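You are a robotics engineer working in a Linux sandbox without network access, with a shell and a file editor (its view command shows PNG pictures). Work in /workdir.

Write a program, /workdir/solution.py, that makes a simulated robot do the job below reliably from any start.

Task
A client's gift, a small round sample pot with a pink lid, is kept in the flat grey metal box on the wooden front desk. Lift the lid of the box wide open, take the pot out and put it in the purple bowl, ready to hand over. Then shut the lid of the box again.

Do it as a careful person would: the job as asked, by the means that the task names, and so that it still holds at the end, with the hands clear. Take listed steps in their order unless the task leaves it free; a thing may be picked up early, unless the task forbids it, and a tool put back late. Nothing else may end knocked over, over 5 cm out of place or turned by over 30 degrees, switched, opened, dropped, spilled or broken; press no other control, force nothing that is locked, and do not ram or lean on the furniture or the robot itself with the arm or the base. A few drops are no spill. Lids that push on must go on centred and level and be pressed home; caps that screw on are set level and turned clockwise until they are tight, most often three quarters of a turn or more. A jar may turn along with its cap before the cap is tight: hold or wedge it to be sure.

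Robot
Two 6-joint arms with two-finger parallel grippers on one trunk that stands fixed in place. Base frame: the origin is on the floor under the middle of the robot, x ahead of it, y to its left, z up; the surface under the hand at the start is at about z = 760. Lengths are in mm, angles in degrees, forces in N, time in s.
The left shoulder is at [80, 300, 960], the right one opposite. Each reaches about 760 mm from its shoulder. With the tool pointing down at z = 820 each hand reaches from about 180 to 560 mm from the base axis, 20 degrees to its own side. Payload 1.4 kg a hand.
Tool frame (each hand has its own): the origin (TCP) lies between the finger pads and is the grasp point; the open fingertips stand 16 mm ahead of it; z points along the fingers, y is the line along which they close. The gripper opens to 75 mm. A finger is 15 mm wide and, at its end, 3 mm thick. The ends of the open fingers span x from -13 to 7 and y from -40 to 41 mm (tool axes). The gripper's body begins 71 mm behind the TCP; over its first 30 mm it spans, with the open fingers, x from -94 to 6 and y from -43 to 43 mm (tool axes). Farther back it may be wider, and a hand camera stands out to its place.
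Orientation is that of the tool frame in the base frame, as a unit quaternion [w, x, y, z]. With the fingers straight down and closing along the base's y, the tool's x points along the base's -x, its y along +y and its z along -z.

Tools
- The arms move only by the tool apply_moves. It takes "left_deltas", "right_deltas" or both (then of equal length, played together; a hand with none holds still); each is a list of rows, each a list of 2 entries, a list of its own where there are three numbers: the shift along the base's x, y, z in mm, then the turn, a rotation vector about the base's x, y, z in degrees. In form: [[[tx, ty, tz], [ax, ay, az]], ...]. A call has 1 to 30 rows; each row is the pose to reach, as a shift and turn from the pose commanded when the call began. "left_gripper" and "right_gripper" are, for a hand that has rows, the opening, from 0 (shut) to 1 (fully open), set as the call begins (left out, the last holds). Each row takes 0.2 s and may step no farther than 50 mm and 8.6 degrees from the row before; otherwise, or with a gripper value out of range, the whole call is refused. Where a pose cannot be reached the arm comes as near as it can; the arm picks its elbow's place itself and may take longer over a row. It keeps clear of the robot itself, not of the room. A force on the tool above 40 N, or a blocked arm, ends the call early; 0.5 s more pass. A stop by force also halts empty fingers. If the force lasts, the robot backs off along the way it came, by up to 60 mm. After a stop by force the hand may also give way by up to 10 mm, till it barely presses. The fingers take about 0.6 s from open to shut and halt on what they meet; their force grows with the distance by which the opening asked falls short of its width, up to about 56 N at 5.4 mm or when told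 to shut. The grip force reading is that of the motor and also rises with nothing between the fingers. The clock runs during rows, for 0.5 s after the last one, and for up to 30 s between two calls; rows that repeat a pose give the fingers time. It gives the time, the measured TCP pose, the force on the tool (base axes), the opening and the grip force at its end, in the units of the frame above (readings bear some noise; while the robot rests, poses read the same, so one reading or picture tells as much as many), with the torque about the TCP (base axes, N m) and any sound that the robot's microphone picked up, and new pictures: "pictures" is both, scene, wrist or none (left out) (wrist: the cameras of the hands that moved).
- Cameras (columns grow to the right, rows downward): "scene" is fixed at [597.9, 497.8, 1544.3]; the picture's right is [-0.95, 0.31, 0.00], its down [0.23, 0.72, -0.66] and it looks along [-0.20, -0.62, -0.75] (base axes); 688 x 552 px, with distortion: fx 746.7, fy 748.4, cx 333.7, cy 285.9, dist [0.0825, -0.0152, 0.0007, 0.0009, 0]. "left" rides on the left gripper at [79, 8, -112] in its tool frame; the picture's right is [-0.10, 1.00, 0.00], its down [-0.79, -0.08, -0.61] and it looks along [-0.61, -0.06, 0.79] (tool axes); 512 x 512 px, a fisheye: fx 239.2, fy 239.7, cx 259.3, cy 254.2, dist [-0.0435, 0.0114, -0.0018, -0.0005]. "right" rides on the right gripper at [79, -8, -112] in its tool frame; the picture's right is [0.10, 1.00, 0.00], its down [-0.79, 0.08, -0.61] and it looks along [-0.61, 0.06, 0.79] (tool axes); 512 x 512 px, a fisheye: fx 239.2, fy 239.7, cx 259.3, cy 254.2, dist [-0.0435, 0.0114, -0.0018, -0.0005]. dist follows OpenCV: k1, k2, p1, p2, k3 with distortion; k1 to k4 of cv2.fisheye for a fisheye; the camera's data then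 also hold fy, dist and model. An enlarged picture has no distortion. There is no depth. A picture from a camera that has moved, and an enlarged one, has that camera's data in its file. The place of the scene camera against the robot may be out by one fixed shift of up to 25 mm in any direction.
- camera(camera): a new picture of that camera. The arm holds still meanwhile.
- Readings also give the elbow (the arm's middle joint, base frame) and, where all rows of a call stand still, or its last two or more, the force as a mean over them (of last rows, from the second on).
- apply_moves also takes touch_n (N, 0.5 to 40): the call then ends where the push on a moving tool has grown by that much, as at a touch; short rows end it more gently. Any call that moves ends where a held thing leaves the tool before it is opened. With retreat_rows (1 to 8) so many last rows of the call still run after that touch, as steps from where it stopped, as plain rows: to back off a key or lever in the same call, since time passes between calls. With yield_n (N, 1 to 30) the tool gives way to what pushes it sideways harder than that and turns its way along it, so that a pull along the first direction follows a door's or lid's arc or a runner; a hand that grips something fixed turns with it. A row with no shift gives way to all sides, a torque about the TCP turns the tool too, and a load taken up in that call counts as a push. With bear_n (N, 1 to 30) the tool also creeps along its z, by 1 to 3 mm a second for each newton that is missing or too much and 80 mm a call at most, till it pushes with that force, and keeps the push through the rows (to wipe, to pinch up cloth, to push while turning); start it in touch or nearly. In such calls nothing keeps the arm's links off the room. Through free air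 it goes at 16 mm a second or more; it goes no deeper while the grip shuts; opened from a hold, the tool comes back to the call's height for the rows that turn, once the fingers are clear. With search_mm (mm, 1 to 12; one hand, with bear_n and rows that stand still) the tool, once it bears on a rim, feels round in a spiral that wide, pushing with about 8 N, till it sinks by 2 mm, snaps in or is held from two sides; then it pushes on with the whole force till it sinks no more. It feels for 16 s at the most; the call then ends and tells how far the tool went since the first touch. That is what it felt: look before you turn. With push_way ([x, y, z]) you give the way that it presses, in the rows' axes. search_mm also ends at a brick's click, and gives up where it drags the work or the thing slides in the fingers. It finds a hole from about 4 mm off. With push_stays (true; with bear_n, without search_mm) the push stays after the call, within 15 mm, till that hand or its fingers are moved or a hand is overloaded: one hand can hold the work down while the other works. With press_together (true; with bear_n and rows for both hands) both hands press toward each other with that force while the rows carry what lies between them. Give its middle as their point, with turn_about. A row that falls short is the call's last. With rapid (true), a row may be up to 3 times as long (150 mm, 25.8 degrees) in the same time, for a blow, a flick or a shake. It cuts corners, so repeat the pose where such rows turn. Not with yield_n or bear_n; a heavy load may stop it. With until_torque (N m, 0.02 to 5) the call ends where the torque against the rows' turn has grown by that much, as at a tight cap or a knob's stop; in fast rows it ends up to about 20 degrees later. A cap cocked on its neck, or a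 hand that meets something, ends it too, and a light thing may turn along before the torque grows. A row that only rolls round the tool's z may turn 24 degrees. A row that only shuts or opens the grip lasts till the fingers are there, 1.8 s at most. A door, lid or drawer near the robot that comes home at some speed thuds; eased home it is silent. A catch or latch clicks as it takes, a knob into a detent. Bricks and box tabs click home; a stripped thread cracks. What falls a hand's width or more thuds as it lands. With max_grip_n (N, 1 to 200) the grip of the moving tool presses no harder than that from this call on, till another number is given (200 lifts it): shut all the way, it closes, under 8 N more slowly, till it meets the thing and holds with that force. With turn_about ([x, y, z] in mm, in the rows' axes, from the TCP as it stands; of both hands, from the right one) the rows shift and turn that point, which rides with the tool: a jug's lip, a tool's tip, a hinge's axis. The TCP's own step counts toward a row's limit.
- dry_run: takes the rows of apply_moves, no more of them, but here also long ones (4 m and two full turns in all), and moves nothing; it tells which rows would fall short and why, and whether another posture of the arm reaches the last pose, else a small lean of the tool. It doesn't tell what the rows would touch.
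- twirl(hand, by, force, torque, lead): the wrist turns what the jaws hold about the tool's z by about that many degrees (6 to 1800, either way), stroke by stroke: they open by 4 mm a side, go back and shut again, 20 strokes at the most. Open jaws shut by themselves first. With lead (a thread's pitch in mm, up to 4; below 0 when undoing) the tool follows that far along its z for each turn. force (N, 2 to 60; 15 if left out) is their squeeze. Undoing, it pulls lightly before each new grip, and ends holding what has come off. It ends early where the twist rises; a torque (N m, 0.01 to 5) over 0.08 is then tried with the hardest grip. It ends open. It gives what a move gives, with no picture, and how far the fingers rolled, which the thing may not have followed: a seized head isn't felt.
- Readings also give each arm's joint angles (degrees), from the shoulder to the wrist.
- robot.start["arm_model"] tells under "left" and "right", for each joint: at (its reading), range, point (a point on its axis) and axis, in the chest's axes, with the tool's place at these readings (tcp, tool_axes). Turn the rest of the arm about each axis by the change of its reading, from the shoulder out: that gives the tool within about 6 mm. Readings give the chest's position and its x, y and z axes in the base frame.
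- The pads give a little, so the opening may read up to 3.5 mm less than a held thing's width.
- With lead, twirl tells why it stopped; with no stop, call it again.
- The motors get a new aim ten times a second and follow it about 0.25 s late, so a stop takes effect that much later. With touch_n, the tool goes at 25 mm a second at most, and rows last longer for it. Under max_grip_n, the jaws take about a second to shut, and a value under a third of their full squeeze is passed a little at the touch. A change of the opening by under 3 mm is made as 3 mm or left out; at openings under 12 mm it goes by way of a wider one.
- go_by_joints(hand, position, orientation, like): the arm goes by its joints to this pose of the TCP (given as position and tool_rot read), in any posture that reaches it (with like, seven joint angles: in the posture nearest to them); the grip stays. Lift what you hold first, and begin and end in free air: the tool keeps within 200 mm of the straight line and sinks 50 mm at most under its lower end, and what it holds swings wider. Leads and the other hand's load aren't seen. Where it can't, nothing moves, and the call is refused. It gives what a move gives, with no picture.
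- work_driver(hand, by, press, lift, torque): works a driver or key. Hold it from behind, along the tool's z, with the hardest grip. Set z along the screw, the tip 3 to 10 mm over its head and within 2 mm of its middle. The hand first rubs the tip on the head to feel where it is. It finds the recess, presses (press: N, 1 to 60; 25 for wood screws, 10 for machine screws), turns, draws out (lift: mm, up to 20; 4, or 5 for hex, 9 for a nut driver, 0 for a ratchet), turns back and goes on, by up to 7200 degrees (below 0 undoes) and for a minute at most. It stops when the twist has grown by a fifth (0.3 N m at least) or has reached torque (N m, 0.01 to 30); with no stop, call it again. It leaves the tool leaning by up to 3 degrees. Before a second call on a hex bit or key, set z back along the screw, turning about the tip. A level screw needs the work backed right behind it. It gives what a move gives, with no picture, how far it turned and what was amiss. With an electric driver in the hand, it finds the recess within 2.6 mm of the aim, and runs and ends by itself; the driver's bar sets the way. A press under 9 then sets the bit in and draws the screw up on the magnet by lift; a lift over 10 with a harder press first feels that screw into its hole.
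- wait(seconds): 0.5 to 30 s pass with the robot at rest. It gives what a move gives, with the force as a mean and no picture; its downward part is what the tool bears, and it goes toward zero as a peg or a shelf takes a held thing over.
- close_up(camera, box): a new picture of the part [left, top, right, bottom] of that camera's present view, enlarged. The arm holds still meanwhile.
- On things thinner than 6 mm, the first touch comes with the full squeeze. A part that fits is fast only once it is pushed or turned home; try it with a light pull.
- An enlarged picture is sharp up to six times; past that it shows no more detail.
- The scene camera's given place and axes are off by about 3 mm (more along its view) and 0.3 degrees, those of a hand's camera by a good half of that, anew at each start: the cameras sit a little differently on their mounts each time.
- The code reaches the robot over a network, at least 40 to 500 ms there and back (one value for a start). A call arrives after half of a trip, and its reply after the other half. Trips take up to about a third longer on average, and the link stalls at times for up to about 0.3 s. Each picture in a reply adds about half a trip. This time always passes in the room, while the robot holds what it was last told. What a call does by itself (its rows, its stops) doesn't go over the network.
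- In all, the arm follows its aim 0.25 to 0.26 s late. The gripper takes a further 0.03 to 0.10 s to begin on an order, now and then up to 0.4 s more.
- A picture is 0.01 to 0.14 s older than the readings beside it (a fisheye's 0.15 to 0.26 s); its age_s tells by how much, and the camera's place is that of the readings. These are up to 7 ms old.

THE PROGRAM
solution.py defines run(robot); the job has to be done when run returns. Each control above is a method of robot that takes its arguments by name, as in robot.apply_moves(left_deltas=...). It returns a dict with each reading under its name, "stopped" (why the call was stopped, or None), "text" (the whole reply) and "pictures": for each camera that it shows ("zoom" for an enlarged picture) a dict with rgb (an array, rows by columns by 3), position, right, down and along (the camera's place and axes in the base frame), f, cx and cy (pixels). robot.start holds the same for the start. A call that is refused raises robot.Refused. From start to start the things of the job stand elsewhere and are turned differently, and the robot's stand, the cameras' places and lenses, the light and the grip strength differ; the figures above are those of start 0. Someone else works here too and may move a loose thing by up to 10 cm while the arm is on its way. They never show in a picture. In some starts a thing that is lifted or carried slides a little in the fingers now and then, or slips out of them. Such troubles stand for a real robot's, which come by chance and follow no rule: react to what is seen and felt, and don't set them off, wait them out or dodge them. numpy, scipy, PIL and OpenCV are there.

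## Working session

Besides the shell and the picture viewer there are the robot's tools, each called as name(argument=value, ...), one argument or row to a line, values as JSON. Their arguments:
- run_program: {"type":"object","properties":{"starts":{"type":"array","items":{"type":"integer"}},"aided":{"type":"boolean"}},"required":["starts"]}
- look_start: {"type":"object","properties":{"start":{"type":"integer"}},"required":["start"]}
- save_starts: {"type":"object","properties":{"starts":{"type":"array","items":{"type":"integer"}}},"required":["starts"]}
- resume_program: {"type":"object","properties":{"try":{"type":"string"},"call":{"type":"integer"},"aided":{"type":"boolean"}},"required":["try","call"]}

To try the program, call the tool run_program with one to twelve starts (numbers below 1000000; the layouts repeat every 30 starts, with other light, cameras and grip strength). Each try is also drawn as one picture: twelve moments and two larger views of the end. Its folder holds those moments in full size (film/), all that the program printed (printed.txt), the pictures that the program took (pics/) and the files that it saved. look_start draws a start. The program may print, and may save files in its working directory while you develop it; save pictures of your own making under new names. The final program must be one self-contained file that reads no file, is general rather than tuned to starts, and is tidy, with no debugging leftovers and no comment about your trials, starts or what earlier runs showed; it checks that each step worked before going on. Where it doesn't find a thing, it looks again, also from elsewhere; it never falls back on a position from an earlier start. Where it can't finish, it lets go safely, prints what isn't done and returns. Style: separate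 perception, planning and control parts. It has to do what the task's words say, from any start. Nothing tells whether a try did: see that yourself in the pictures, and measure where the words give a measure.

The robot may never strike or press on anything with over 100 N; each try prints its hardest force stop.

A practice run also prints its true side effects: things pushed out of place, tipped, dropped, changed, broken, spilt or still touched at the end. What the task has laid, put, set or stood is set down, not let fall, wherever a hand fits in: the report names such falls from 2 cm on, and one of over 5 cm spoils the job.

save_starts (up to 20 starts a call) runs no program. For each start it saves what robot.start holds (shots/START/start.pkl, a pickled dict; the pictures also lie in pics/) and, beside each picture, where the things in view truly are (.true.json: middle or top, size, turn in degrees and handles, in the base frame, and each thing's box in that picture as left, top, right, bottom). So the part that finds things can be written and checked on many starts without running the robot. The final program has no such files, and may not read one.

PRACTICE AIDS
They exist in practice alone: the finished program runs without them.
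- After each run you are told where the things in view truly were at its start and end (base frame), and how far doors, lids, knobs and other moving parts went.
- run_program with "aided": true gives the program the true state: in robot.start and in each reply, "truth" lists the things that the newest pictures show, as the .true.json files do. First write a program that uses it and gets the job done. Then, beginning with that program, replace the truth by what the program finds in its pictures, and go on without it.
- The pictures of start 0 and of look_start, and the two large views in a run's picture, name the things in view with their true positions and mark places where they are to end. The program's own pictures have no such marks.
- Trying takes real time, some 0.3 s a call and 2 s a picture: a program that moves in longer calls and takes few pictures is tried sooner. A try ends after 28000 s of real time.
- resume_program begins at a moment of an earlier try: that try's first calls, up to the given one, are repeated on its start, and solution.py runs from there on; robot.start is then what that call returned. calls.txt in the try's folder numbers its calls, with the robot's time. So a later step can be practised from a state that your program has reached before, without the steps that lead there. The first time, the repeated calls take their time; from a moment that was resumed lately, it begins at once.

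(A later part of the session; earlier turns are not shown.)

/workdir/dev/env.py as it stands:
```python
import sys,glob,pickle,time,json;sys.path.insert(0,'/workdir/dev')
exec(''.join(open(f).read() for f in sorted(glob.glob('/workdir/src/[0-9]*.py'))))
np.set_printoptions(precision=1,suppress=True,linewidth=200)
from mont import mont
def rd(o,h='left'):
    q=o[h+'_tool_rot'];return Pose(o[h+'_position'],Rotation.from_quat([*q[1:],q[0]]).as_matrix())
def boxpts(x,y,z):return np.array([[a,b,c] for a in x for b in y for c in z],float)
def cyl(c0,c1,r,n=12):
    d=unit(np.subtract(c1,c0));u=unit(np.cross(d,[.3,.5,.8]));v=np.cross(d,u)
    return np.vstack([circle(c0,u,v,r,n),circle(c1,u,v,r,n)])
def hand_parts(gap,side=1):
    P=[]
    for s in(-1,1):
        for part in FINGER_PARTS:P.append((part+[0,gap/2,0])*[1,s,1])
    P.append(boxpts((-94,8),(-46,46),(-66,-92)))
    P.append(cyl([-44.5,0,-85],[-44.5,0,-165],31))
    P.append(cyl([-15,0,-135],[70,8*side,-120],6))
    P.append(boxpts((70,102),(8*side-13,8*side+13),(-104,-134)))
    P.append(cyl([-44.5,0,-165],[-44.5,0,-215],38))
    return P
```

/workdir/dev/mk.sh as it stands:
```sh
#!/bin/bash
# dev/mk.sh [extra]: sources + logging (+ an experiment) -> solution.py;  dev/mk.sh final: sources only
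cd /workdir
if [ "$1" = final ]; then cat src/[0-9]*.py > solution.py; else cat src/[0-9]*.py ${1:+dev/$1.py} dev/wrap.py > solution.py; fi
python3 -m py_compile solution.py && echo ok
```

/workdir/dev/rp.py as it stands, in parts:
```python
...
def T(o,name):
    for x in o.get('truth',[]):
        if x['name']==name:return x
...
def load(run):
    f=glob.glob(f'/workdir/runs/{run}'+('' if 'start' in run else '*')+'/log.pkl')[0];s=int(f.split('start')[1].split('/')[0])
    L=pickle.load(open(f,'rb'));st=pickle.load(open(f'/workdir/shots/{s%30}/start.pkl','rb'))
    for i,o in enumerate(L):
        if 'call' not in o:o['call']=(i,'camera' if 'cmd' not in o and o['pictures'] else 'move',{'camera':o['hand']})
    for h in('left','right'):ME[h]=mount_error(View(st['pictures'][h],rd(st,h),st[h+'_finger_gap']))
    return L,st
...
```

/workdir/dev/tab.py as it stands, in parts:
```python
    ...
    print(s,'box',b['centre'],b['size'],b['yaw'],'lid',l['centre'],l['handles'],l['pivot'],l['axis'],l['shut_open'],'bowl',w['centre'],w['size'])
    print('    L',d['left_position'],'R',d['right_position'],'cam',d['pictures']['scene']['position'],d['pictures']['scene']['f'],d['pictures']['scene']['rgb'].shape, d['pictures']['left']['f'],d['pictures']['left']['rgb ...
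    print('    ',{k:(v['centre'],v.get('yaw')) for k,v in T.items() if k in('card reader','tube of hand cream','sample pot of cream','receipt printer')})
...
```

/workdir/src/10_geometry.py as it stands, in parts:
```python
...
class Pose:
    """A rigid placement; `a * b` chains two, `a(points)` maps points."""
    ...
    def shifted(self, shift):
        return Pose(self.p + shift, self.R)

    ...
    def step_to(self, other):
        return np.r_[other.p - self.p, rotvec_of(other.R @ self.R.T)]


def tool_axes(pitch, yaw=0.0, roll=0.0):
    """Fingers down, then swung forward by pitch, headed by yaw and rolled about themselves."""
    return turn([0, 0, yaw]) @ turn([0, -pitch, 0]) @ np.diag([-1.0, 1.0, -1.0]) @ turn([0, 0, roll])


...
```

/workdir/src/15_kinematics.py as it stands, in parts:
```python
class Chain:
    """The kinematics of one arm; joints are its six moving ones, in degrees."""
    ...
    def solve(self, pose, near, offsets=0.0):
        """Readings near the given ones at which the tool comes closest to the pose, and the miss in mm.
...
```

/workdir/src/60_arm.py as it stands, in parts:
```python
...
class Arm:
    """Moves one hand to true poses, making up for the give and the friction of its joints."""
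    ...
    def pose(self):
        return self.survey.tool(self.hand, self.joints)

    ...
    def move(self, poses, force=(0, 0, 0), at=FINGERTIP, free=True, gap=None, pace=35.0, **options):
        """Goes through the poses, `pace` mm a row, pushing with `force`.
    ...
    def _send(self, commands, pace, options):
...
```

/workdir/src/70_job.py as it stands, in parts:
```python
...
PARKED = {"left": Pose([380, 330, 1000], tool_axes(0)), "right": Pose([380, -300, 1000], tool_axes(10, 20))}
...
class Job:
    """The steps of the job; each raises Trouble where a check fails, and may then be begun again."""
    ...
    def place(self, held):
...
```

View /workdir/dev/m1.png

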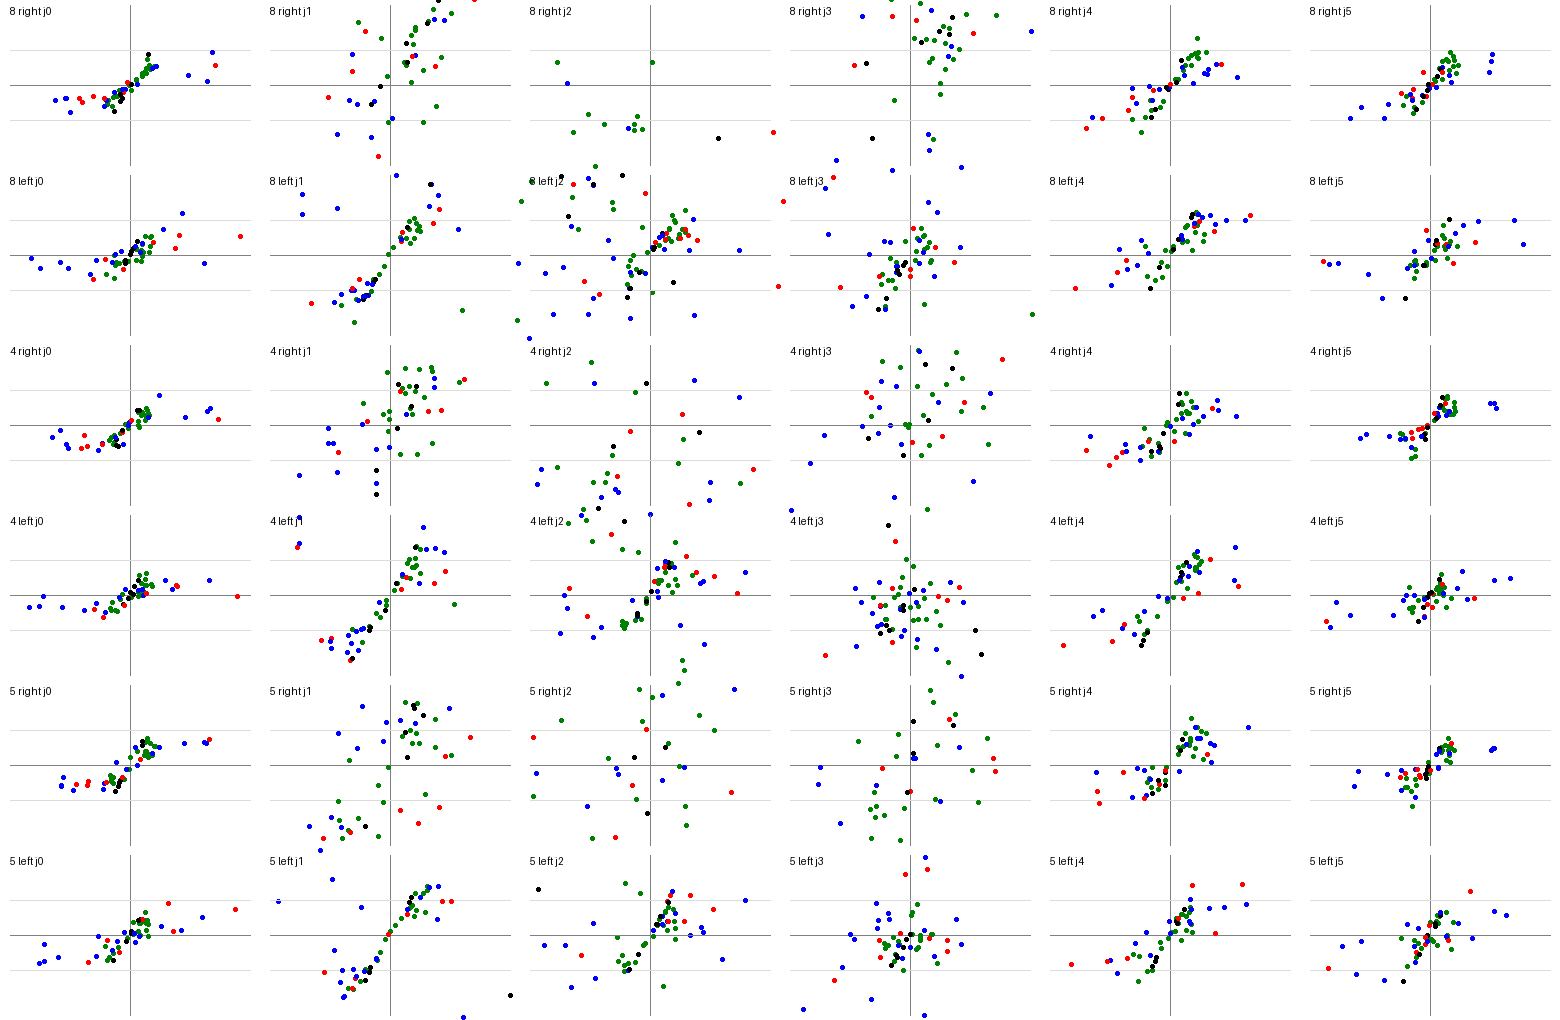

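```bash
cd /workdir/dev && python3 - <<'EOF'
from rp import *
np.set_printoptions(precision=2)
for s in (8,):
    L,st=load(f'026_start{s}');D=pickle.load(open(f'/workdir/runs/026_start{s}/fr.pkl','rb'))
    c=Chain(st,'right');X=[x for x in D if x[0]=='right'];print(c.low,c.high)
    for x,o in list(zip(X,L[3:]))[:40]:
        qr=np.array(o['right_joint angles'])[c.used]
        print(x[1],x[2],'cmd',x[3][1:4],'solve',x[5][1:4],'read',qr[1:4],'cart',c.pose(x[3]).step_to(rd(o,'right'))[:3],'model',c.pose(qr).step_to(rd(o,'right'))[:3])
EOF
```

```text
[-148.  -88.    2.  -88.    2. -118.] [173. 118. 175.  88. 178. 118.]
35 1 cmd [63.68 25.65 53.69] solve [60.89 30.59 50.83] read [61.  30.5 50.9] cart [-0.75 -0.79  3.45] model [ 0.56 -0.44  0.69]
35 1 cmd [63.93 25.9  53.94] solve [61.79 29.12 52.03] read [62.  28.8 52.2] cart [ 0.21 -0.49  5.71] model [-0.23  0.09  0.57]
35 1 cmd [64.18 26.15 54.19] solve [62.9  27.53 53.2 ] read [63.2 26.9 53.6] cart [ 1.29 -0.04  6.42] model [-0.04  0.01 -0.01]
35 1 cmd [64.43 26.4  54.44] solve [63.4  26.96 53.93] read [63.5 26.7 54.1] cart [ 2.4  -0.64  7.91] model [ 0.6  -0.59 -0.26]
35 1 cmd [64.68 26.65 54.69] solve [64.28 27.09 54.67] read [64.2 27.3 54.5] cart [ 0.52 -1.7   1.26] model [-0.34  0.13  0.08]
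35 1 cmd [64.93 26.9  54.94] solve [64.1  28.93 53.78] read [64.1 28.9 53.8] cart [ 0.46 -1.52 -1.92] model [ 0.33 -0.3  -0.17]
35 1 cmd [65.18 27.15 55.19] solve [64.09 29.21 54.18] read [64.1 29.3 54.1] cart [ 0.42 -2.08  0.27] model [ 0.11 -0.13  0.45]
35 1 cmd [64.93 26.9  54.94] solve [64.73 26.58 55.08] read [64.6 27.  54.8] cart [0.26 0.58 3.68] model [ 0.26 -0.2   0.75]
35 1 cmd [64.68 26.65 54.69] solve [65.21 26.32 54.91] read [65.1 26.6 54.7] cart [-0.48 -0.1  -3.84] model [ 0.32 -0.44  0.18]
35 1 cmd [64.43 26.4  54.44] solve [63.54 29.35 53.22] read [63.7 29.  53.4] cart [-3.   -1.54 -6.69] model [ 0.42 -0.69 -0.22]
35 1 cmd [64.18 26.15 54.19] solve [63.4  27.81 53.39] read [63.6 27.5 53.6] cart [-1.51  0.06 -0.68] model [0.08 0.05 0.54]
35 1 cmd [63.93 25.9  53.94] solve [63.89 26.58 53.57] read [63.7 27.1 53.2] cart [-1.79  1.11 -3.09] model [-0.51  0.37  0.52]
35 1 cmd [63.68 25.65 53.69] solve [63.02 27.33 53.03] read [63.  27.4 52.9] cart [-2.05 -0.29 -2.25] model [ 0.06 -0.49  0.02]
35 1 cmd [63.43 25.4  53.44] solve [63.15 27.01 52.79] read [63.  27.3 52.6] cart [-1.99 -0.45 -5.83] model [ 0.23 -0.26 -0.11]
35 1 cmd [63.68 25.65 53.69] solve [62.96 26.81 53.1 ] read [63.1 26.6 53.3] cart [-0.25 -0.39  1.35] model [0.38 0.02 0.51]
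35 1 cmd [63.93 25.9  53.94] solve [63.02 27.67 53.1 ] read [63.2 27.3 53.3] cart [-0.09 -1.49  0.01] model [ 0.09 -0.33 -0.03]
35 1 cmd [64.18 26.15 54.19] solve [64.48 26.57 53.83] read [64.1 27.3 53.4] cart [ 1.09 -1.24 -5.08] model [ 0.36 -0.22 -0.27]
35 1 cmd [64.43 26.4  54.44] solve [64.31 27.04 53.81] read [64.2 27.3 53.6] cart [ 1.4  -0.44 -1.59] model [-0.04 -0.17  0.11]
35 1 cmd [64.68 26.65 54.69] solve [64.35 27.29 54.46] read [64.3 27.5 54.3] cart [ 0.62 -1.6  -0.24] model [-0.01 -0.09  0.43]
35 1 cmd [64.93 26.9  54.94] solve [64.34 27.47 54.62] read [64.3 27.5 54.5] cart [ 1.46 -1.22  2.98] model [ 0.08 -0.65 -0.43]
35 1 cmd [65.18 27.15 55.19] solve [65.71 25.37 55.97] read [65.4 26.  55.6] cart [2.12 0.32 3.77] model [ 0.38 -0.25 -0.04]
35 1 cmd [64.78 24.33 54.79] solve [64.35 26.55 53.81] read [64.4 26.5 53.9] cart [-3.68  0.72 -7.25] model [0.36 0.02 0.44]
35 3 cmd [64.78 24.33 54.79] solve [64.46 25.63 54.07] read [64.3 26.  53.8] cart [-2.48  1.62 -3.35] model [ 0.04 -0.24  0.07]
35 1 cmd [63.16 25.54 52.02] solve [64.91 21.58 54.16] read [65.  21.4 54.2] cart [ 2.22 -0.62  2.13] model [-0.28 -0.08 -0.19]
4 1 cmd [64.29 24.8  53.3 ] solve [63.53 27.69 51.74] read [63.4 27.9 51.6] cart [-1.65 -0.4  -6.91] model [ 0.46 -0.5  -0.25]
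35 1 cmd [62.71 26.15 52.78] solve [62.99 27.49 52.23] read [63.1 27.4 52.3] cart [ -2.74   0.31 -10.14] model [ 0.14 -0.    0.72]
35 1 cmd [64.1  25.52 52.77] solve [63.17 27.54 51.71] read [63.1 27.7 51.6] cart [ 3.2  -4.29 -0.92] model [ 0.32 -0.35  0.01]
35 3 cmd [64.1  25.52 52.77] solve [63.22 27.4  51.8 ] read [63.1 27.7 51.6] cart [ 3.   -4.09 -0.72] model [ 0.08 -0.09  0.21]
4 1 cmd [62.28 25.77 54.27] solve [62.08 28.57 52.52] read [62.  28.8 52.3] cart [ -2.37   1.25 -12.03] model [ 0.06 -0.38  0.17]
35 1 cmd [63.51 25.27 52.13] solve [62.07 27.83 50.43] read [62.1 27.7 50.4] cart [-1.47  2.12  2.41] model [-0.15 -0.44 -0.55]
35 1 cmd [62.71 26.41 53.47] solve [62.29 27.85 52.7 ] read [62.3 27.8 52.7] cart [ 0.59 -1.61 -3.08] model [-0.14 -0.08 -0.19]
4 1 cmd [64.39 25.94 54.3 ] solve [63.17 27.36 53.57] read [63.2 27.3 53.5] cart [-1.33  1.05  5.22] model [ 0.09 -0.7  -0.16]
35 3 cmd [64.39 25.94 54.3 ] solve [63.19 27.37 53.54] read [63.2 27.3 53.5] cart [-1.23  1.05  5.02] model [ 0.14 -0.63 -0.36]
35 1 cmd [62.17 26.46 54.53] solve [62.4  28.94 52.81] read [62.6 28.6 53. ] cart [ -1.25   0.67 -14.41] model [-0.1  -0.08  0.26]
35 1 cmd [61.95 25.83 54.1 ] solve [62.7  22.98 55.27] read [62.9 22.7 55.5] cart [1.68 1.7  7.6 ] model [ 0.36 -0.06  0.73]
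4 1 cmd [63.85 26.31 54.83] solve [63.59 27.97 53.85] read [63.5 28.1 53.8] cart [ 0.03 -1.19 -5.62] model [ 0.11  0.04 -0.18]
35 1 cmd [63.2  25.66 52.02] solve [63.43 23.94 53.1 ] read [63.5 23.9 53.1] cart [0.32 0.   6.21] model [-0.13  0.04  0.51]
35 3 cmd [63.2  25.66 52.02] solve [63.22 26.43 51.71] read [63.2 26.6 51.7] cart [-0.58 -0.7  -4.49] model [0.06 0.5  0.81]
35 1 cmd [64.58 25.88 52.68] solve [63.67 26.49 52.27] read [63.4 27.  51.9] cart [-0.91  1.71  6.43] model [-0.18 -0.11 -0.32]
4 1 cmd [62.12 26.37 52.44] solve [62.29 27.92 51.51] read [62.3 27.9 51.5] cart [ 0.29 -1.32 -9.68] model [ 0.01 -0.14 -0.07]
```

```bash
cd /workdir/dev && python3 - <<'EOF'
from rp import *
np.set_printoptions(precision=2)
for s in (8,4,5):
    L,st=load(f'026_start{s}');D=pickle.load(open(f'/workdir/runs/026_start{s}/fr.pkl','rb'))
    for h in('right','left'):
        c=Chain(st,h)
        print(s,h,'repeat dz',[np.round(c.pose(x[5]).p-c.pose(x[4]).p,1).tolist() for x in D if x[0]==h and x[2]==3])
for s in (8,4,5):
    L,st=load(f'025_start{s}')
    print([round(float(np.linalg.norm(np.subtract(b['right_position'],a['right_position']))),1) for a,b in zip(L,L[1:]) if b['call'][1]=='wait'])
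    print([round(float(np.linalg.norm(np.subtract(b['left_position'],a['left_position']))),1) for a,b in zip(L,L[1:]) if b['call'][1]=='wait'])
L,st=load('025_start8');c=Chain(st,'right');print(c.points,c.axes,c.home)
EOF
```

```text
8 right repeat dz [[1.2, 0.9, 3.9], [-0.2, 0.2, 0.2], [0.1, -0.0, -0.2], [-0.9, -0.7, -10.7], [0.4, -0.8, -0.1], [-0.3, -0.2, -1.2]]
8 left repeat dz [[0.0, -0.0, 0.1], [0.1, 0.1, -0.0], [0.0, 0.0, -0.0], [0.0, 0.0, 0.0], [-0.0, -0.0, 0.1], [-0.0, -0.0, -0.5]]
4 right repeat dz [[0.4, -1.3, -9.7], [-0.8, -0.3, -1.2], [0.6, 0.3, 1.0], [-0.1, 0.1, 0.4], [0.3, -0.3, 0.2], [-0.0, -0.0, 0.2]]
4 left repeat dz [[-0.1, -0.7, -0.4], [0.1, 0.1, 0.1], [0.0, 0.0, 0.1], [-0.1, -0.1, 0.0], [0.0, -0.1, 0.2], [0.1, -0.0, -0.0]]
5 right repeat dz [[0.2, -0.3, -0.2], [0.0, 0.6, -0.3], [0.0, -0.1, 0.0], [0.4, 0.5, 1.7], [-0.2, -0.3, -0.5], [-0.1, -0.0, -0.3]]
5 left repeat dz [[0.1, -0.0, 0.0], [0.1, 0.3, 0.0], [-0.1, -0.1, -0.1], [-0.1, -0.1, -0.0], [-0.0, -0.0, -0.1], [0.0, -0.1, -0.0]]
[0.0, 0.0, 0.2, 0.2, 0.0, 0.0, 0.0, 0.1, 0.1, 0.1, 0.1, 0.1, 0.5, 0.1, 0.1, 0.0, 0.9, 0.1, 0.1, 0.1, 0.1]
[1.0, 0.2, 0.1, 0.1, 0.1, 0.0, 0.0, 0.0, 1.1, 0.4, 0.1, 0.0, 0.0, 0.0, 0.1, 0.0, 0.0, 0.1, 0.1, 0.4, 0.3]
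[0.0, 0.1, 0.1, 0.2, 0.0, 0.1, 0.0, 0.1, 0.0, 0.0, 0.0, 0.1, 0.0, 0.3, 0.2, 0.3, 0.0, 1.4, 0.1, 0.0, 0.1, 0.1]
[0.1, 0.1, 0.1, 0.1, 0.1, 0.1, 0.1, 0.0, 0.4, 0.1, 0.2, 1.8, 0.0, 0.0, 0.0, 0.1, 0.1, 0.1, 0.6, 0.2, 0.2, 0.2]
[0.0, 0.0, 0.0, 0.1, 0.1, 0.1, 0.0, 0.0, 0.1, 0.0, 0.0, 0.2, 0.4, 0.1, 0.2, 0.1, 0.2, 0.6, 0.2, 0.1, 0.0, 0.0]
[0.5, 0.1, 0.8, 0.1, 0.0, 0.0, 0.1, 0.1, 0.1, 1.2, 0.4, 0.0, 0.0, 0.0, 0.1, 0.1, 0.0, 0.1, 0.1, 0.2, 0.0, 0.0]
[[  59.9 -299.9  918.9]
 [  79.9 -299.8  959.8]
 [ 197.9 -299.5 1196. ]
 [ 440.3 -298.9 1126.3]
 [ 480.4 -298.8 1052.6]
 [ 441.3 -299.1 1017. ]] [[ 0.    0.    1.  ]
 [-0.    1.    0.  ]
 [-0.    1.    0.  ]
 [-0.    1.    0.  ]
 [-1.   -0.   -0.01]
 [ 0.01 -0.01 -1.  ]] [ 0.15 26.54 93.27 59.67 90.34 -0.32]
```

```bash
cd /workdir/dev && python3 - <<'EOF'
from rp import *
np.set_printoptions(precision=2)
for s,h in ((8,'right'),(8,'left'),(5,'right')):
    L,st=load(f'026_start{s}');D=pickle.load(open(f'/workdir/runs/026_start{s}/fr.pkl','rb'))
    c=Chain(st,h);X=[x for x in D if x[0]==h];print(s,h,X[0][3]);E=[]
    for i,x in enumerate(X):
        P,J=c.place(x[5]);tau=np.degrees(J[:3].T@x[6])/1000+J[3:].T@np.array(x[7])
        dq=np.degrees(tau/Arm.STIFFNESS);e=c.pose(x[3]).step_to(c.pose(x[5]+dq));E.append(e)
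        if s==8 and i<34 and (h=='right' or i>20):print(x[1],x[2],'dq',dq,'aim-cmd',e)
    E=np.array(E);print('sd mono',E[:21].std(0),'rest',E[21:].std(0))
EOF
```

```text
8 right [46.   63.68 25.65 53.69 94.77  6.42]
35 1 dq [-0.18 -0.61 -0.74 -5.24  0.19 -0.25] aim-cmd [16.04 12.66 26.04  5.13 -5.15  0.03]
35 1 dq [-0.07  1.19  2.2  19.63  0.13 -0.72] aim-cmd [-60.05 -65.49 -39.33 -16.18  15.27   0.6 ]
35 1 dq [-0.17  0.45  0.56  4.19  0.13 -0.54] aim-cmd [ -9.63 -15.17  -8.57  -3.33   2.86   0.54]
35 1 dq [-0.23  0.03  0.45  5.46  0.45 -0.42] aim-cmd [-10.59 -20.    -3.88  -3.84   3.29   0.22]
35 1 dq [-0.18 -0.12 -0.37 -3.85  0.2  -0.36] aim-cmd [13.41  7.87 11.9   3.03 -2.98  0.13]
35 1 dq [-0.56 -0.58 -0.9  -7.5   0.92 -0.23] aim-cmd [28.3  15.1  24.62  5.99 -6.59 -0.61]
35 1 dq [-0.23  0.48  0.85  7.45  0.23 -0.29] aim-cmd [-20.14 -29.   -18.93  -6.6    5.86   0.16]
35 1 dq [ 0.22  0.54  1.12 10.72 -0.32 -0.61] aim-cmd [-34.02 -32.74 -21.27  -8.84   8.21   1.  ]
35 1 dq [  0.24  -0.52  -1.07 -10.37  -0.54   0.4 ] aim-cmd [24.73 33.68 29.94  8.94 -7.41  0.01]
35 1 dq [-0.02  1.77  2.22 16.47  0.09 -0.32] aim-cmd [-55.88 -59.1  -51.42 -15.81  14.33   0.18]
35 1 dq [-0.11  0.42  0.79  7.19  0.42 -0.19] aim-cmd [-21.32 -24.53 -20.28  -6.56   5.38  -0.45]
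35 1 dq [-0.11 -0.47 -0.82 -7.51  0.44  0.36] aim-cmd [20.46 21.43 23.16  5.97 -6.17 -0.78]
35 1 dq [ 0.11  0.75  0.93  7.05 -0.29  0.16] aim-cmd [-25.16 -21.43 -26.49  -6.55   6.24  -0.3 ]
35 1 dq [ 0.44 -0.33 -0.73 -7.08 -0.98  0.81] aim-cmd [11.55 25.59 17.74  6.18 -4.45  0.16]
35 1 dq [ 0.21  0.89  1.06  7.84 -0.53 -0.1 ] aim-cmd [-26.93 -23.02 -26.23  -6.87   6.77   0.47]
35 1 dq [-0.28  0.9   1.61 14.46  0.8  -0.25] aim-cmd [-41.19 -51.82 -35.91 -12.96  11.12  -0.31]
35 1 dq [ -0.09  -0.86  -1.42 -12.55   0.22   0.14] aim-cmd [ 36.14  33.21  41.77  10.36 -10.07  -0.3 ]
35 1 dq [ 0.02  0.33  0.57  5.04 -0.02 -0.33] aim-cmd [-13.75 -16.47 -16.14  -4.39   3.93   0.55]
35 1 dq [-0.29  1.24  1.9  16.14  0.8  -0.56] aim-cmd [-46.49 -59.65 -38.5  -14.67  12.81   0.06]
35 1 dq [ 0.14 -0.57 -1.   -8.98 -0.36 -0.28] aim-cmd [24.83 27.27 33.52  8.05 -7.23  0.95]
35 1 dq [-0.31 -0.55 -0.69 -5.32  0.64 -0.29] aim-cmd [21.45 13.21 23.7   4.75 -5.11 -0.22]
35 1 dq [ 0.12  0.83  1.45 13.15 -0.01  0.31] aim-cmd [-45.42 -40.82 -39.96 -11.72  11.16  -0.27]
35 3 dq [ 0.25  0.11  0.27  2.77 -0.52  0.4 ] aim-cmd [-13.66  -3.66 -10.93  -2.1    2.68   0.03]
35 1 dq [-0.25  0.1   0.12  1.01  0.41 -0.06] aim-cmd [ 2.12 -6.39 -1.66 -0.99  0.66 -0.63]
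4 1 dq [ -0.19  -0.55  -1.54 -15.61   0.48   0.25] aim-cmd [ 41.3   38.33  48.06  11.96 -12.34  -0.99]
35 1 dq [ 0.24  0.52  0.16 -1.16 -0.4  -0.32] aim-cmd [ -2.66   5.28 -14.28  -0.49   0.4    1.23]
35 1 dq [-0.18  0.07  0.25  2.65  0.44 -0.32] aim-cmd [ -1.85 -14.68  -8.06  -2.72   1.54  -0.47]
35 3 dq [-0.32 -0.3  -0.39 -2.95  1.1  -0.24] aim-cmd [16.28 -0.04 11.09  1.78 -3.32 -1.14]
4 1 dq [ 0.51 -0.03 -0.68 -8.08 -1.29  0.56] aim-cmd [12.41 30.73 10.38  6.83 -4.42  1.31]
35 1 dq [ -0.03  -0.52  -1.14 -10.86  -0.3    0.  ] aim-cmd [26.82 30.82 42.54  9.49 -9.07  0.37]
35 1 dq [-0.25  0.78  1.23 10.48  0.63 -0.02] aim-cmd [-28.5  -37.81 -33.54  -9.48   8.51  -0.93]
4 1 dq [-0.03  0.18  0.44  4.36  0.23 -0.1 ] aim-cmd [-13.73 -12.82  -6.54  -3.46   2.83  -0.16]
35 3 dq [ 0.01  0.35  0.52  4.33  0.01 -0.37] aim-cmd [-14.46 -12.39  -8.85  -3.6    3.02   0.23]
35 1 dq [ 0.32  1.24  1.02  4.98 -0.9   0.67] aim-cmd [-22.64 -11.62 -40.81  -4.71   6.78  -0.03]
sd mono [29.11 31.37 27.83  8.46  7.77  0.47] rest [23.08 23.75 26.56  6.76  6.49  0.66]
8 left [ 48.76  12.61 138.11 -27.32 133.84 -65.92]
35 1 dq [-0.34  0.7   0.79  2.51  0.08  0.85] aim-cmd [ -8.38  12.96 -20.19   3.29   3.53   0.79]
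35 3 dq [ 0.06  0.91  0.91  3.06 -1.4   0.93] aim-cmd [-11.12   8.46 -25.48   3.32   4.8   -0.73]
35 1 dq [ 0.13  0.63  0.56  2.   -1.03  0.6 ] aim-cmd [ -7.42   4.19 -19.87   2.62   3.47  -0.58]
4 1 dq [-0.09 -0.58 -0.1  -0.53  1.88 -0.19] aim-cmd [ 2.37  1.18 11.03 -0.52 -1.9   1.  ]
35 1 dq [-0.52  0.88  0.61  1.92 -0.7   0.71] aim-cmd [ -0.88   9.91 -17.14   2.48   2.99   0.46]
35 1 dq [ 0.16  0.34 -0.02  0.14 -2.05 -0.16] aim-cmd [-0.68 -8.33 -9.03  0.45  1.8  -2.73]
35 3 dq [ 0.32  0.55  0.08  0.67 -2.76 -0.03] aim-cmd [ -2.28  -9.87 -13.17   0.68   2.66  -3.41]
4 1 dq [-0.15 -0.25 -0.24 -0.62  0.48 -0.62] aim-cmd [ 3.77  0.47  7.44 -0.21 -0.87  0.19]
35 1 dq [-0.14  0.18  0.46  0.98  0.43  0.69] aim-cmd [-3.28  1.94 -1.12 -0.23  0.56  0.26]
35 1 dq [-0.74  0.42  1.24  3.58  2.61  0.75] aim-cmd [ -8.21  20.99 -19.15   4.48   3.19   2.88]
4 1 dq [ 0.2   0.14 -0.48 -1.47 -1.88 -0.01] aim-cmd [ 3.71 -9.1   2.37 -1.85 -0.5  -1.24]
35 3 dq [ 0.29  0.07 -0.52 -1.47 -2.2  -0.27] aim-cmd [  3.6  -10.75   2.87  -1.82  -0.46  -1.71]
35 1 dq [ 0.04  0.41 -0.04  0.09 -2.28  0.06] aim-cmd [ 1.33 -5.2  -8.96  0.03  1.75 -2.13]
sd mono [ 5.62  5.4  14.35  1.59  2.44  1.13] rest [ 4.28 12.08 10.98  2.17  1.88  2.43]
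5 right [46.04 63.65 25.76 53.58 94.79  6.46]
sd mono [24.03 30.65 27.23  8.11  6.94  0.41] rest [22.19 29.34 27.77  7.75  6.62  0.77]
```

```bash
cd /workdir && cat > dev/e18.py <<'EOF'

def run(robot):
    job=Job(robot);G['job']=job;data=[]
    arm=job.right
    job.left.move([PARKED['left']]);arm.move([PARKED['right']])
    for base in (Pose([500,140,930],tool_axes(36,38)),Pose([480,110,930],tool_axes(36,38))):
        arm.move([base],free=False)
        def go(tag,poses,pace=35):
            arm._send(poses,pace,{});data.append((tag,poses[-1].p,poses[-1].R,np.array(arm.reply['right_joint angles'])[arm.chain.used],arm.read.p,arm.read.R))
        up=base.shifted([0,0,20])
        for k in range(3):
            go('up',[up]);go('one',[base]);go('rep',[base]);go('rep',[base]);go('rep10',[base]*10)
        for k in range(4):
            go('up',[up]);go('slow',[base]*5,3);go('rep',[base])
        go('up',[up])
        for k in range(14):go('step',[base.shifted([0,0,18-2*k])])
    pickle.dump(data,open('fr.pkl','wb'))
EOF
dev/mk.sh e18
```

```text
ok
```

run_program(
  starts=[8],
  aided=true,
)

```text
start 8: the program ran to its end; ended at 107 s after 88 calls; force stops 0; side effects: none; picture: runs/027_start8/film.png
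truly, at the start (base frame, mm): cash box lid middle [478.0, 171.0, 836.0], turned to -0.0 degrees (shut 0.0, open 105.0); mask bowl middle [380.0, -139.0, 788.0], turned -57.0 degrees; gift card middle [370.0, -260.0, 760.0], turned -100.0 degrees; tube of hand cream middle [470.0, 400.0, 825.0], turned -100.0 degrees; body tape measure middle [366.0, 400.0, 768.0], turned -180.0 degrees; cash box middle [480.0, 171.0, 786.0], turned -90.0 degrees; receipt printer feed button middle [599.0, -275.0, 891.0], slid to -0.0 (shut 0.0, open 2.0); card reader middle [484.0, 138.0, 804.0], turned 180.0 degrees; aroma diffuser power switch middle [575.0, -496.0, 786.0], turned to -7.0 degrees (shut -7.0, open 7.0); front desk right top drawer middle [440.0, -400.0, 621.0], slid to 0.0 (shut 0.0, open 343.0); receipt printer middle [670.0, -230.0, 824.0], turned -90.0 degrees; receipt printer paper lid middle [695.0, -230.0, 879.0], turned to -0.0 degrees (shut 0.0, open 95.0); aroma diffuser lid middle [653.0, -470.0, 879.0], turned to -0.0 degrees (shut 0.0, open 100.0); aroma diffuser middle [646.0, -470.0, 815.0], turned -90.0 degrees; dust cloth middle [412.0, 598.0, 763.0], its own corners [[322.0, 710.0, 763.0], [299.0, 514.0, 764.0], [496.0, 490.0, 764.0], [519.0, 686.0, 764.0]], 100% lying open; tissue box middle [720.0, 370.0, 796.0], turned -88.0 degrees
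truly, at the end (base frame, mm): cash box lid middle [478.0, 171.0, 836.0], turned to -0.0 degrees (shut 0.0, open 105.0); mask bowl middle [380.0, -139.0, 788.0], turned -57.0 degrees; card reader middle [484.0, 138.0, 804.0], turned 180.0 degrees; cash box middle [480.0, 171.0, 786.0], turned -90.0 degrees; tube of hand cream middle [470.0, 400.0, 825.0], turned -100.0 degrees; body tape measure middle [366.0, 400.0, 768.0], turned -180.0 degrees; dust cloth middle [412.0, 598.0, 763.0], its own corners [[322.0, 710.0, 763.0], [299.0, 514.0, 764.0], [496.0, 490.0, 764.0], [519.0, 686.0, 764.0]], 100% lying open; jar of sugar scrub middle [698.0, 317.0, 1185.0], turned -74.0 degrees; jar of night cream middle [696.0, 398.0, 1185.0], turned -75.0 degrees; jar of clay mask middle [697.0, 147.0, 1185.0], turned -103.0 degrees; jar of sugar scrub middle [697.0, 236.0, 1185.0], turned -78.0 degrees; lid of the jar of sugar scrub middle [698.0, 317.0, 1208.0], turned -74.0 degrees; lid of the jar of night cream middle [696.0, 398.0, 1208.0], turned -75.0 degrees; tissue box middle [720.0, 370.0, 796.0], turned -88.0 degrees; receipt printer middle [670.0, -230.0, 824.0], turned -90.0 degrees; receipt printer feed button middle [599.0, -275.0, 891.0], slid to -0.0 (shut 0.0, open 2.0)
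truly, parts that move: cash box lid turns from 0 (shut) to 105 (open) degrees: -0 at the start, -0 to -0 on the way, -0 at the end; receipt printer feed button slides from 0 (shut) to 2 (open) mm: -0 at the start, -0 to -0 on the way, -0 at the end; aroma diffuser power switch turns from -7 (shut) to 7 (open) degrees: -7 at the start, -7 to -7 on the way, -7 at the end; front desk right top drawer slides from 0 (shut) to 343 (open) mm: 0 at the start, 0 to 0 on the way, 0 at the end; receipt printer paper lid turns from 0 (shut) to 95 (open) degrees: -0 at the start, -0 to -0 on the way, -0 at the end; aroma diffuser lid turns from 0 (shut) to 100 (open) degrees: -0 at the start, -0 to -0 on the way, -0 at the end
```

```bash
cd /workdir/dev && python3 - <<'EOF'
from rp import *
np.set_printoptions(precision=1)
L,st=load('027_start8');D=pickle.load(open('/workdir/runs/027_start8/fr.pkl','rb'));c=Chain(st,'right')
for t,p,R,q,p2,R2 in D:
    qc,_=c.solve(Pose(p,R),q);print(t.ljust(5),'q-cmd',q-qc,'elbow %.0f'%qc[2],'cart',p2-p)
EOF
```

```text
up    q-cmd [ 0.1  1.1  0.  -1.1 -0.1  0.1] elbow 21 cart [ -9.   -6.7 -15.5]
one   q-cmd [ 0.  -3.9 13.8 -8.1 -0.1  0.1] elbow 17 cart [ -9.1  -7.5 -32. ]
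rep   q-cmd [  0.1 -11.3  28.9 -14.5  -0.1   0.2] elbow 2 cart [ -9.2  -7.7 -32.5]
rep   q-cmd [  0.1 -11.3  28.9 -14.5  -0.1   0.2] elbow 2 cart [ -9.3  -7.8 -32.4]
rep10 q-cmd [ 0.  -3.9 13.9 -8.6 -0.1  0.1] elbow 17 cart [ -9.3  -7.7 -32.3]
up    q-cmd [ 0.1  0.7 -0.  -1.9 -0.1  0.1] elbow 18 cart [-6.5 -4.2 -9.2]
one   q-cmd [  0.1  -9.3  24.8 -14.3  -0.1   0.1] elbow 5 cart [ -8.4  -6.7 -31. ]
rep   q-cmd [  0.1  -9.6  25.5 -14.5  -0.1   0.1] elbow 5 cart [ -8.7  -6.9 -31.3]
rep   q-cmd [  0.1  -9.6  25.5 -14.5  -0.1   0.1] elbow 5 cart [ -8.7  -6.9 -31.3]
rep10 q-cmd [  0.1  -9.7  25.4 -14.5  -0.1   0.1] elbow 5 cart [ -8.7  -7.  -31.2]
up    q-cmd [ 0.1  0.9  0.  -1.8 -0.1  0.1] elbow 19 cart [ -6.7  -5.  -12. ]
one   q-cmd [ 0.  -1.9  9.5 -6.6 -0.1  0.1] elbow 20 cart [ -8.1  -6.9 -31.3]
rep   q-cmd [ 0.1 -1.9  9.5 -6.6 -0.1  0.1] elbow 20 cart [ -8.5  -6.6 -31.2]
rep   q-cmd [  0.1  -8.7  23.5 -13.7  -0.1   0.1] elbow 6 cart [ -8.5  -6.6 -31.1]
rep10 q-cmd [  0.1  -8.7  23.5 -13.7  -0.1   0.1] elbow 6 cart [ -8.6  -6.6 -31.1]
up    q-cmd [ 0.1  1.1  0.  -2.3 -0.1  0.1] elbow 18 cart [ -5.5  -3.3 -12.8]
slow  q-cmd [ 0.2 -4.2 14.4 -8.9 -0.   0.1] elbow 17 cart [ -8.4  -5.5 -30.6]
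rep   q-cmd [ 0.2 -4.2 14.4 -8.9 -0.   0.1] elbow 17 cart [ -8.4  -5.5 -30.6]
up    q-cmd [ 0.1  1.1  0.  -1.9 -0.1  0.1] elbow 19 cart [ -6.7  -4.7 -13.2]
slow  q-cmd [ 0.1 -4.5 14.7 -9.  -0.1  0.1] elbow 17 cart [ -8.3  -6.3 -29.9]
rep   q-cmd [ 0.1 -4.5 14.7 -9.  -0.1  0.1] elbow 17 cart [ -8.3  -6.4 -29.9]
up    q-cmd [ 0.1  1.   0.  -2.  -0.1  0.1] elbow 21 cart [ -6.9  -4.4 -12.5]
slow  q-cmd [  0.2 -12.1  30.  -16.8  -0.    0.1] elbow 2 cart [ -8.9  -6.1 -29.4]
rep   q-cmd [  0.2 -12.1  30.  -16.8  -0.    0.1] elbow 2 cart [ -8.9  -6.1 -29.4]
up    q-cmd [ 0.1  1.1  0.  -1.9 -0.1  0.1] elbow 21 cart [ -7.4  -4.7 -12.8]
slow  q-cmd [  0.2 -11.8  30.  -16.7  -0.    0.1] elbow 2 cart [ -9.4  -6.7 -31.7]
rep   q-cmd [  0.2 -11.9  30.  -16.7  -0.    0.1] elbow 2 cart [ -9.4  -6.7 -31.7]
up    q-cmd [ 0.   1.3  0.  -1.9 -0.1  0. ] elbow 19 cart [ -6.   -5.4 -16.2]
step  q-cmd [ 0.   1.4  0.  -1.6 -0.1  0.1] elbow 19 cart [ -6.7  -5.8 -16.4]
step  q-cmd [ 0.2  3.2  0.  -0.7 -0.1  0.1] elbow 24 cart [-10.   -8.4 -37.7]
step  q-cmd [ 0.2  2.6 -0.  -1.1 -0.1  0.1] elbow 25 cart [ -8.5  -6.9 -30.8]
step  q-cmd [ 0.2  1.   3.8 -3.2 -0.   0.1] elbow 24 cart [ -9.7  -7.  -32.8]
step  q-cmd [ 0.1 -1.2  8.2 -5.8 -0.1  0.1] elbow 20 cart [ -9.4  -7.2 -32.3]
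step  q-cmd [  0.1  -6.6  19.4 -11.4  -0.1   0.1] elbow 10 cart [ -9.1  -7.5 -32.2]
step  q-cmd [ 0.1 -1.9  9.3 -6.3 -0.1  0.1] elbow 20 cart [ -9.3  -7.3 -31. ]
step  q-cmd [ 0.1 -4.  13.9 -8.8 -0.   0.1] elbow 17 cart [ -8.9  -6.6 -30.7]
step  q-cmd [ 0.2 -4.2 14.3 -8.6 -0.   0.1] elbow 17 cart [ -9.   -6.2 -30.5]
step  q-cmd [  0.3 -12.   30.  -16.7  -0.    0.1] elbow 2 cart [ -9.1  -5.7 -30.6]
step  q-cmd [  0.2 -11.7  30.  -16.9  -0.    0.1] elbow 3 cart [ -9.   -6.8 -32.2]
step  q-cmd [  0.1 -11.6  30.  -17.3  -0.    0.1] elbow 4 cart [ -8.8  -6.5 -32.7]
step  q-cmd [  0.1 -11.8  30.  -17.3  -0.    0.1] elbow 4 cart [ -8.9  -6.5 -31.1]
step  q-cmd [  0.1 -11.7  30.  -17.4  -0.    0.1] elbow 5 cart [ -8.8  -6.5 -31.7]
up    q-cmd [  0.4  -7.1  20.6 -14.2   0.3   0.2] elbow 35 cart [ -9.1  -5.6 -31.9]
one   q-cmd [  0.4  -5.3  16.4 -11.7   0.3   0.2] elbow 43 cart [-10.   -6.6 -29.4]
rep   q-cmd [  0.3  -5.3  16.4 -11.7   0.3   0.2] elbow 43 cart [-10.   -6.8 -29.3]
rep   q-cmd [  0.3  -5.3  16.4 -11.7   0.3   0.2] elbow 43 cart [-10.   -6.8 -29.3]
rep10 q-cmd [  0.3  -5.3  16.4 -11.7   0.3   0.2] elbow 43 cart [ -9.9  -6.9 -29.2]
up    q-cmd [  0.3  -7.2  20.2 -14.    0.3   0.2] elbow 35 cart [ -8.   -5.2 -29. ]
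one   q-cmd [  0.4  -5.3  15.9 -11.7   0.3   0.3] elbow 43 cart [ -8.8  -5.3 -26.4]
rep   q-cmd [  0.4  -5.3  16.  -11.8   0.3   0.2] elbow 43 cart [ -8.6  -5.2 -26.5]
rep   q-cmd [  0.4  -5.3  16.  -11.8   0.3   0.2] elbow 43 cart [ -8.7  -5.2 -26.5]
rep10 q-cmd [  0.4  -5.3  16.  -11.8   0.3   0.2] elbow 43 cart [ -8.7  -5.3 -26.5]
up    q-cmd [  0.3  -7.4  21.  -14.1   0.3   0.2] elbow 35 cart [ -9.4  -6.9 -31.1]
one   q-cmd [  0.3  -5.5  16.8 -12.2   0.3   0.2] elbow 43 cart [ -9.3  -6.3 -28.5]
rep   q-cmd [  0.3  -5.5  16.8 -12.2   0.3   0.2] elbow 43 cart [ -9.2  -6.5 -28.4]
rep   q-cmd [  0.3  -5.6  16.8 -12.2   0.3   0.2] elbow 43 cart [ -9.2  -6.5 -28.4]
rep10 q-cmd [  0.3  -5.6  16.8 -12.2   0.3   0.2] elbow 43 cart [ -9.1  -6.6 -28.3]
up    q-cmd [  0.3  -7.5  21.2 -14.6   0.3   0.2] elbow 35 cart [ -8.9  -6.6 -31.2]
slow  q-cmd [  0.3  -5.6  16.2 -11.8   0.3   0.2] elbow 43 cart [ -8.5  -6.  -25.1]
rep   q-cmd [  0.3  -5.6  16.2 -11.8   0.3   0.2] elbow 43 cart [ -8.5  -6.1 -25.1]
up    q-cmd [  0.2  -7.5  21.3 -14.8   0.3   0.2] elbow 35 cart [ -8.   -6.  -30.8]
slow  q-cmd [  0.3  -5.6  16.3 -11.9   0.3   0.2] elbow 43 cart [ -8.3  -6.3 -25.3]
rep   q-cmd [  0.2  -5.6  16.3 -11.9   0.3   0.2] elbow 43 cart [ -8.3  -6.3 -25.3]
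up    q-cmd [  0.2  -7.5  21.2 -14.5   0.3   0.2] elbow 35 cart [ -8.3  -6.8 -30.8]
slow  q-cmd [  0.3  -5.6  16.3 -11.9   0.3   0.2] elbow 43 cart [ -8.2  -6.2 -24.6]
rep   q-cmd [  0.3  -5.6  16.3 -11.9   0.3   0.2] elbow 43 cart [ -8.3  -6.2 -24.6]
up    q-cmd [  0.1  -7.6  22.1 -14.9   0.2   0.1] elbow 35 cart [ -9.1  -8.6 -34.6]
slow  q-cmd [  0.3  -5.7  16.9 -12.1   0.3   0.2] elbow 43 cart [ -9.5  -7.1 -27.6]
rep   q-cmd [  0.3  -5.7  16.9 -12.1   0.3   0.2] elbow 43 cart [ -9.5  -7.1 -27.6]
up    q-cmd [  0.3  -7.7  22.1 -15.    0.3   0.1] elbow 35 cart [ -9.5  -7.9 -33.4]
step  q-cmd [  0.2  -7.4  20.9 -14.3   0.3   0.1] elbow 36 cart [ -9.1  -7.5 -30.9]
step  q-cmd [  0.2  -7.1  20.  -13.7   0.3   0.1] elbow 37 cart [ -9.   -7.5 -28.9]
step  q-cmd [  0.2  -6.9  19.1 -13.1   0.3   0.1] elbow 38 cart [ -9.   -7.5 -26.9]
step  q-cmd [  0.2  -6.7  18.3 -12.6   0.3   0.1] elbow 38 cart [ -8.5  -6.6 -24.5]
step  q-cmd [  0.2  -6.5  17.6 -12.3   0.3   0.1] elbow 39 cart [ -7.9  -6.7 -23.3]
step  q-cmd [  0.2  -6.3  17.  -12.    0.2   0.1] elbow 40 cart [ -7.3  -6.7 -21.9]
step  q-cmd [  0.2  -6.2  16.9 -12.    0.3   0.1] elbow 41 cart [ -7.9  -6.6 -23. ]
step  q-cmd [  0.2  -6.   17.1 -12.1   0.3   0.1] elbow 41 cart [ -8.7  -6.9 -24.7]
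step  q-cmd [  0.2  -5.9  16.6 -11.9   0.3   0.1] elbow 42 cart [ -8.4  -6.7 -24.1]
step  q-cmd [  0.2  -5.8  16.6 -12.1   0.3   0.1] elbow 43 cart [ -8.2  -6.7 -24.4]
step  q-cmd [  0.2  -5.6  16.2 -11.7   0.3   0.1] elbow 44 cart [ -8.1  -7.  -23.7]
step  q-cmd [  0.2  -5.5  15.7 -11.6   0.3   0.1] elbow 44 cart [ -7.8  -6.5 -22.5]
step  q-cmd [  0.2  -5.5  15.8 -11.4   0.3   0.1] elbow 45 cart [ -8.6  -7.  -23.7]
step  q-cmd [  0.2  -5.4  15.3 -11.2   0.3   0.1] elbow 45 cart [ -8.5  -6.6 -22.2]
```

```bash
cd /workdir/dev && python3 - <<'EOF'
from rp import *
np.set_printoptions(precision=1)
for s in (8,5):
  L,st=load('025_start%d'%s);c=Chain(st,'right')
  for i,o in enumerate(L):
    if o['tag']=='pick' and o['call'][1]=='apply_moves':
        qr=np.array(o['right_joint angles'])[c.used];q,_=c.solve(rd(o,'right'),qr)
        print(o['call'][0],qr,q-qr,o['right_position'],o['clock'])
EOF
```

```text
98 [ 57.   65.4  23.7  48.2 102.7   4.1] [-0.   0.2 -0.4  0.3 -0.1 -0. ] [432.3, 212.2, 929.3] 135.7
99 [ 56.8  69.9  21.5  46.8 102.8   4.1] [-0.1  0.2 -0.3  0.2 -0.   0. ] [438.6, 216.5, 898.6] 136.7
100 [ 56.   72.7  16.2  50.2 102.8   4.4] [-0.1  1.  -2.1  1.2 -0.   0. ] [444.8, 209.6, 895.2] 137.6
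101 [ 55.9  73.   16.4  50.2 103.4   4.8] [ 0.  -0.7  1.4 -0.8  0.1  0. ] [445.9, 208.0, 891.2] 138.5
105 [ 55.7  71.6  29.9  40.  103.6   5.6] [ 0.  -0.  -0.1  0.1 -0.1 -0. ] [446.6, 205.5, 840.9] 142.1
106 [ 55.6  71.1  29.9  39.5 103.4   5.4] [-0.  -0.1  0.1 -0.1 -0.   0. ] [449.4, 207.3, 847.3] 143.0
107 [ 55.6  69.3  32.   38.  103.4   5.5] [ 0.  -0.2  0.5 -0.2  0.  -0. ] [449.6, 208.6, 855.7] 144.0
111 [ 55.5  67.8  38.7  32.9 103.4   5.4] [-0.1 -0.1  0.2 -0.1 -0.1 -0. ] [449.4, 205.4, 839.2] 147.9
112 [ 55.4  67.9  36.2  34.1 103.4   5.5] [-0.   0.2 -0.5  0.4 -0.  -0. ] [453.0, 208.8, 852.3] 148.8
113 [ 55.4  67.8  38.2  32.9 103.2   5.3] [ 0.   0.  -0.1  0.1  0.   0. ] [450.7, 206.9, 842.3] 149.8
114 [ 55.1  68.   40.9  29.6 103.1   5.1] [ 0.  -0.2  0.2 -0.1 -0.   0. ] [453.4, 206.0, 830.1] 151.0
115 [ 55.2  68.3  40.1  30.4 103.1   5.1] [-0.1 -0.2  0.5 -0.3 -0.1 -0. ] [453.0, 205.8, 830.1] 151.9
116 [ 55.2  68.8  38.8  31.4 103.1   5.1] [ 0.  -0.2  0.4 -0.3  0.1  0.1] [453.0, 206.2, 830.5] 153.0
117 [ 55.1  68.9  39.1  30.6 103.2   5. ] [ 0.  -0.3  0.7 -0.4  0.1  0.1] [454.5, 206.3, 829.1] 155.1
118 [ 55.4  68.8  35.8  35.7 103.    5.2] [-0.  -0.2  0.4 -0.2 -0.1 -0.1] [448.5, 204.5, 841.6] 156.6
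119 [ 55.1  68.6  26.2  44.4 103.    5.2] [-0.   0.  -0.1  0.1 -0.  -0. ] [451.8, 202.7, 887.1] 157.8
102 [ 47.2  63.1  22.8  62.6  91.7 -23.1] [ 0.  -0.1  0.2 -0.1 -0.  -0. ] [474.6, 115.2, 930.9] 137.8
103 [ 46.8  65.2  26.1  58.5  91.6 -23.3] [ 0.  -0.5  1.1 -0.6  0.2  0.2] [481.1, 115.8, 897.1] 138.9
104 [ 45.7  67.9  23.9  60.7  91.6 -23.3] [ 0.1 -0.1  0.2 -0.1  0.   0. ] [484.8, 104.7, 880.6] 139.8
105 [ 45.6  65.7  25.7  59.5  91.6 -22.7] [ 0.1 -0.2  0.4 -0.2 -0.   0. ] [486.5, 105.5, 893.5] 140.7
109 [ 44.7  72.8  19.   58.9  91.1 -23.4] [ 0.1  0.9 -1.9  1.  -0.  -0. ] [501.8, 108.8, 861.7] 144.5
110 [ 44.8  73.7  17.4  59.2  91.  -23.4] [-0.  -0.1  0.1 -0.   0.   0. ] [502.7, 110.2, 861.0] 145.4
111 [ 44.8  75.5  15.1  61.   90.9 -23. ] [ 0.   0.6 -1.3  0.7 -0.   0. ] [499.8, 108.6, 853.3] 146.3
115 [ 44.3  78.2  12.8  58.9  90.7 -23.6] [ 0.   0.6 -1.1  0.5  0.   0. ] [510.4, 112.2, 841.9] 150.1
116 [ 44.3  76.   16.1  57.3  90.7 -23.6] [ 0.1  0.6 -1.2  0.7  0.1  0.1] [510.6, 112.6, 847.5] 151.0
117 [ 44.3  76.2  18.   57.2  90.4 -24.1] [ 0.  -0.4  0.9 -0.4  0.   0.1] [506.1, 108.4, 834.6] 151.9
118 [ 44.1  76.4  20.   55.2  90.5 -23.8] [-0.  -0.2  0.7 -0.4  0.   0. ] [508.5, 107.3, 823.4] 153.0
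119 [ 44.1  76.1  20.9  54.   90.6 -23.9] [ 0.  0.  0. -0. -0.  0.] [510.2, 109.2, 823.2] 153.8
120 [ 44.1  75.   23.4  52.5  90.7 -23.6] [ 0.  -0.4  0.9 -0.6 -0.1  0. ] [509.9, 109.3, 822.7] 154.7
121 [ 44.   75.9  22.2  52.7  90.5 -23.8] [-0.   0.1 -0.1  0.  -0.1  0.1] [511.7, 109.5, 819.9] 156.8
122 [ 44.3  75.9  18.4  57.6  90.6 -23.3] [ 0.1 -0.5  0.9 -0.4  0.1  0. ] [504.3, 107.1, 835.3] 158.2
123 [ 44.   70.3  21.6  59.5  90.4 -23.6] [-0.  -0.3  0.8 -0.5 -0.1  0. ] [501.5, 99.6, 870.2] 159.4
```

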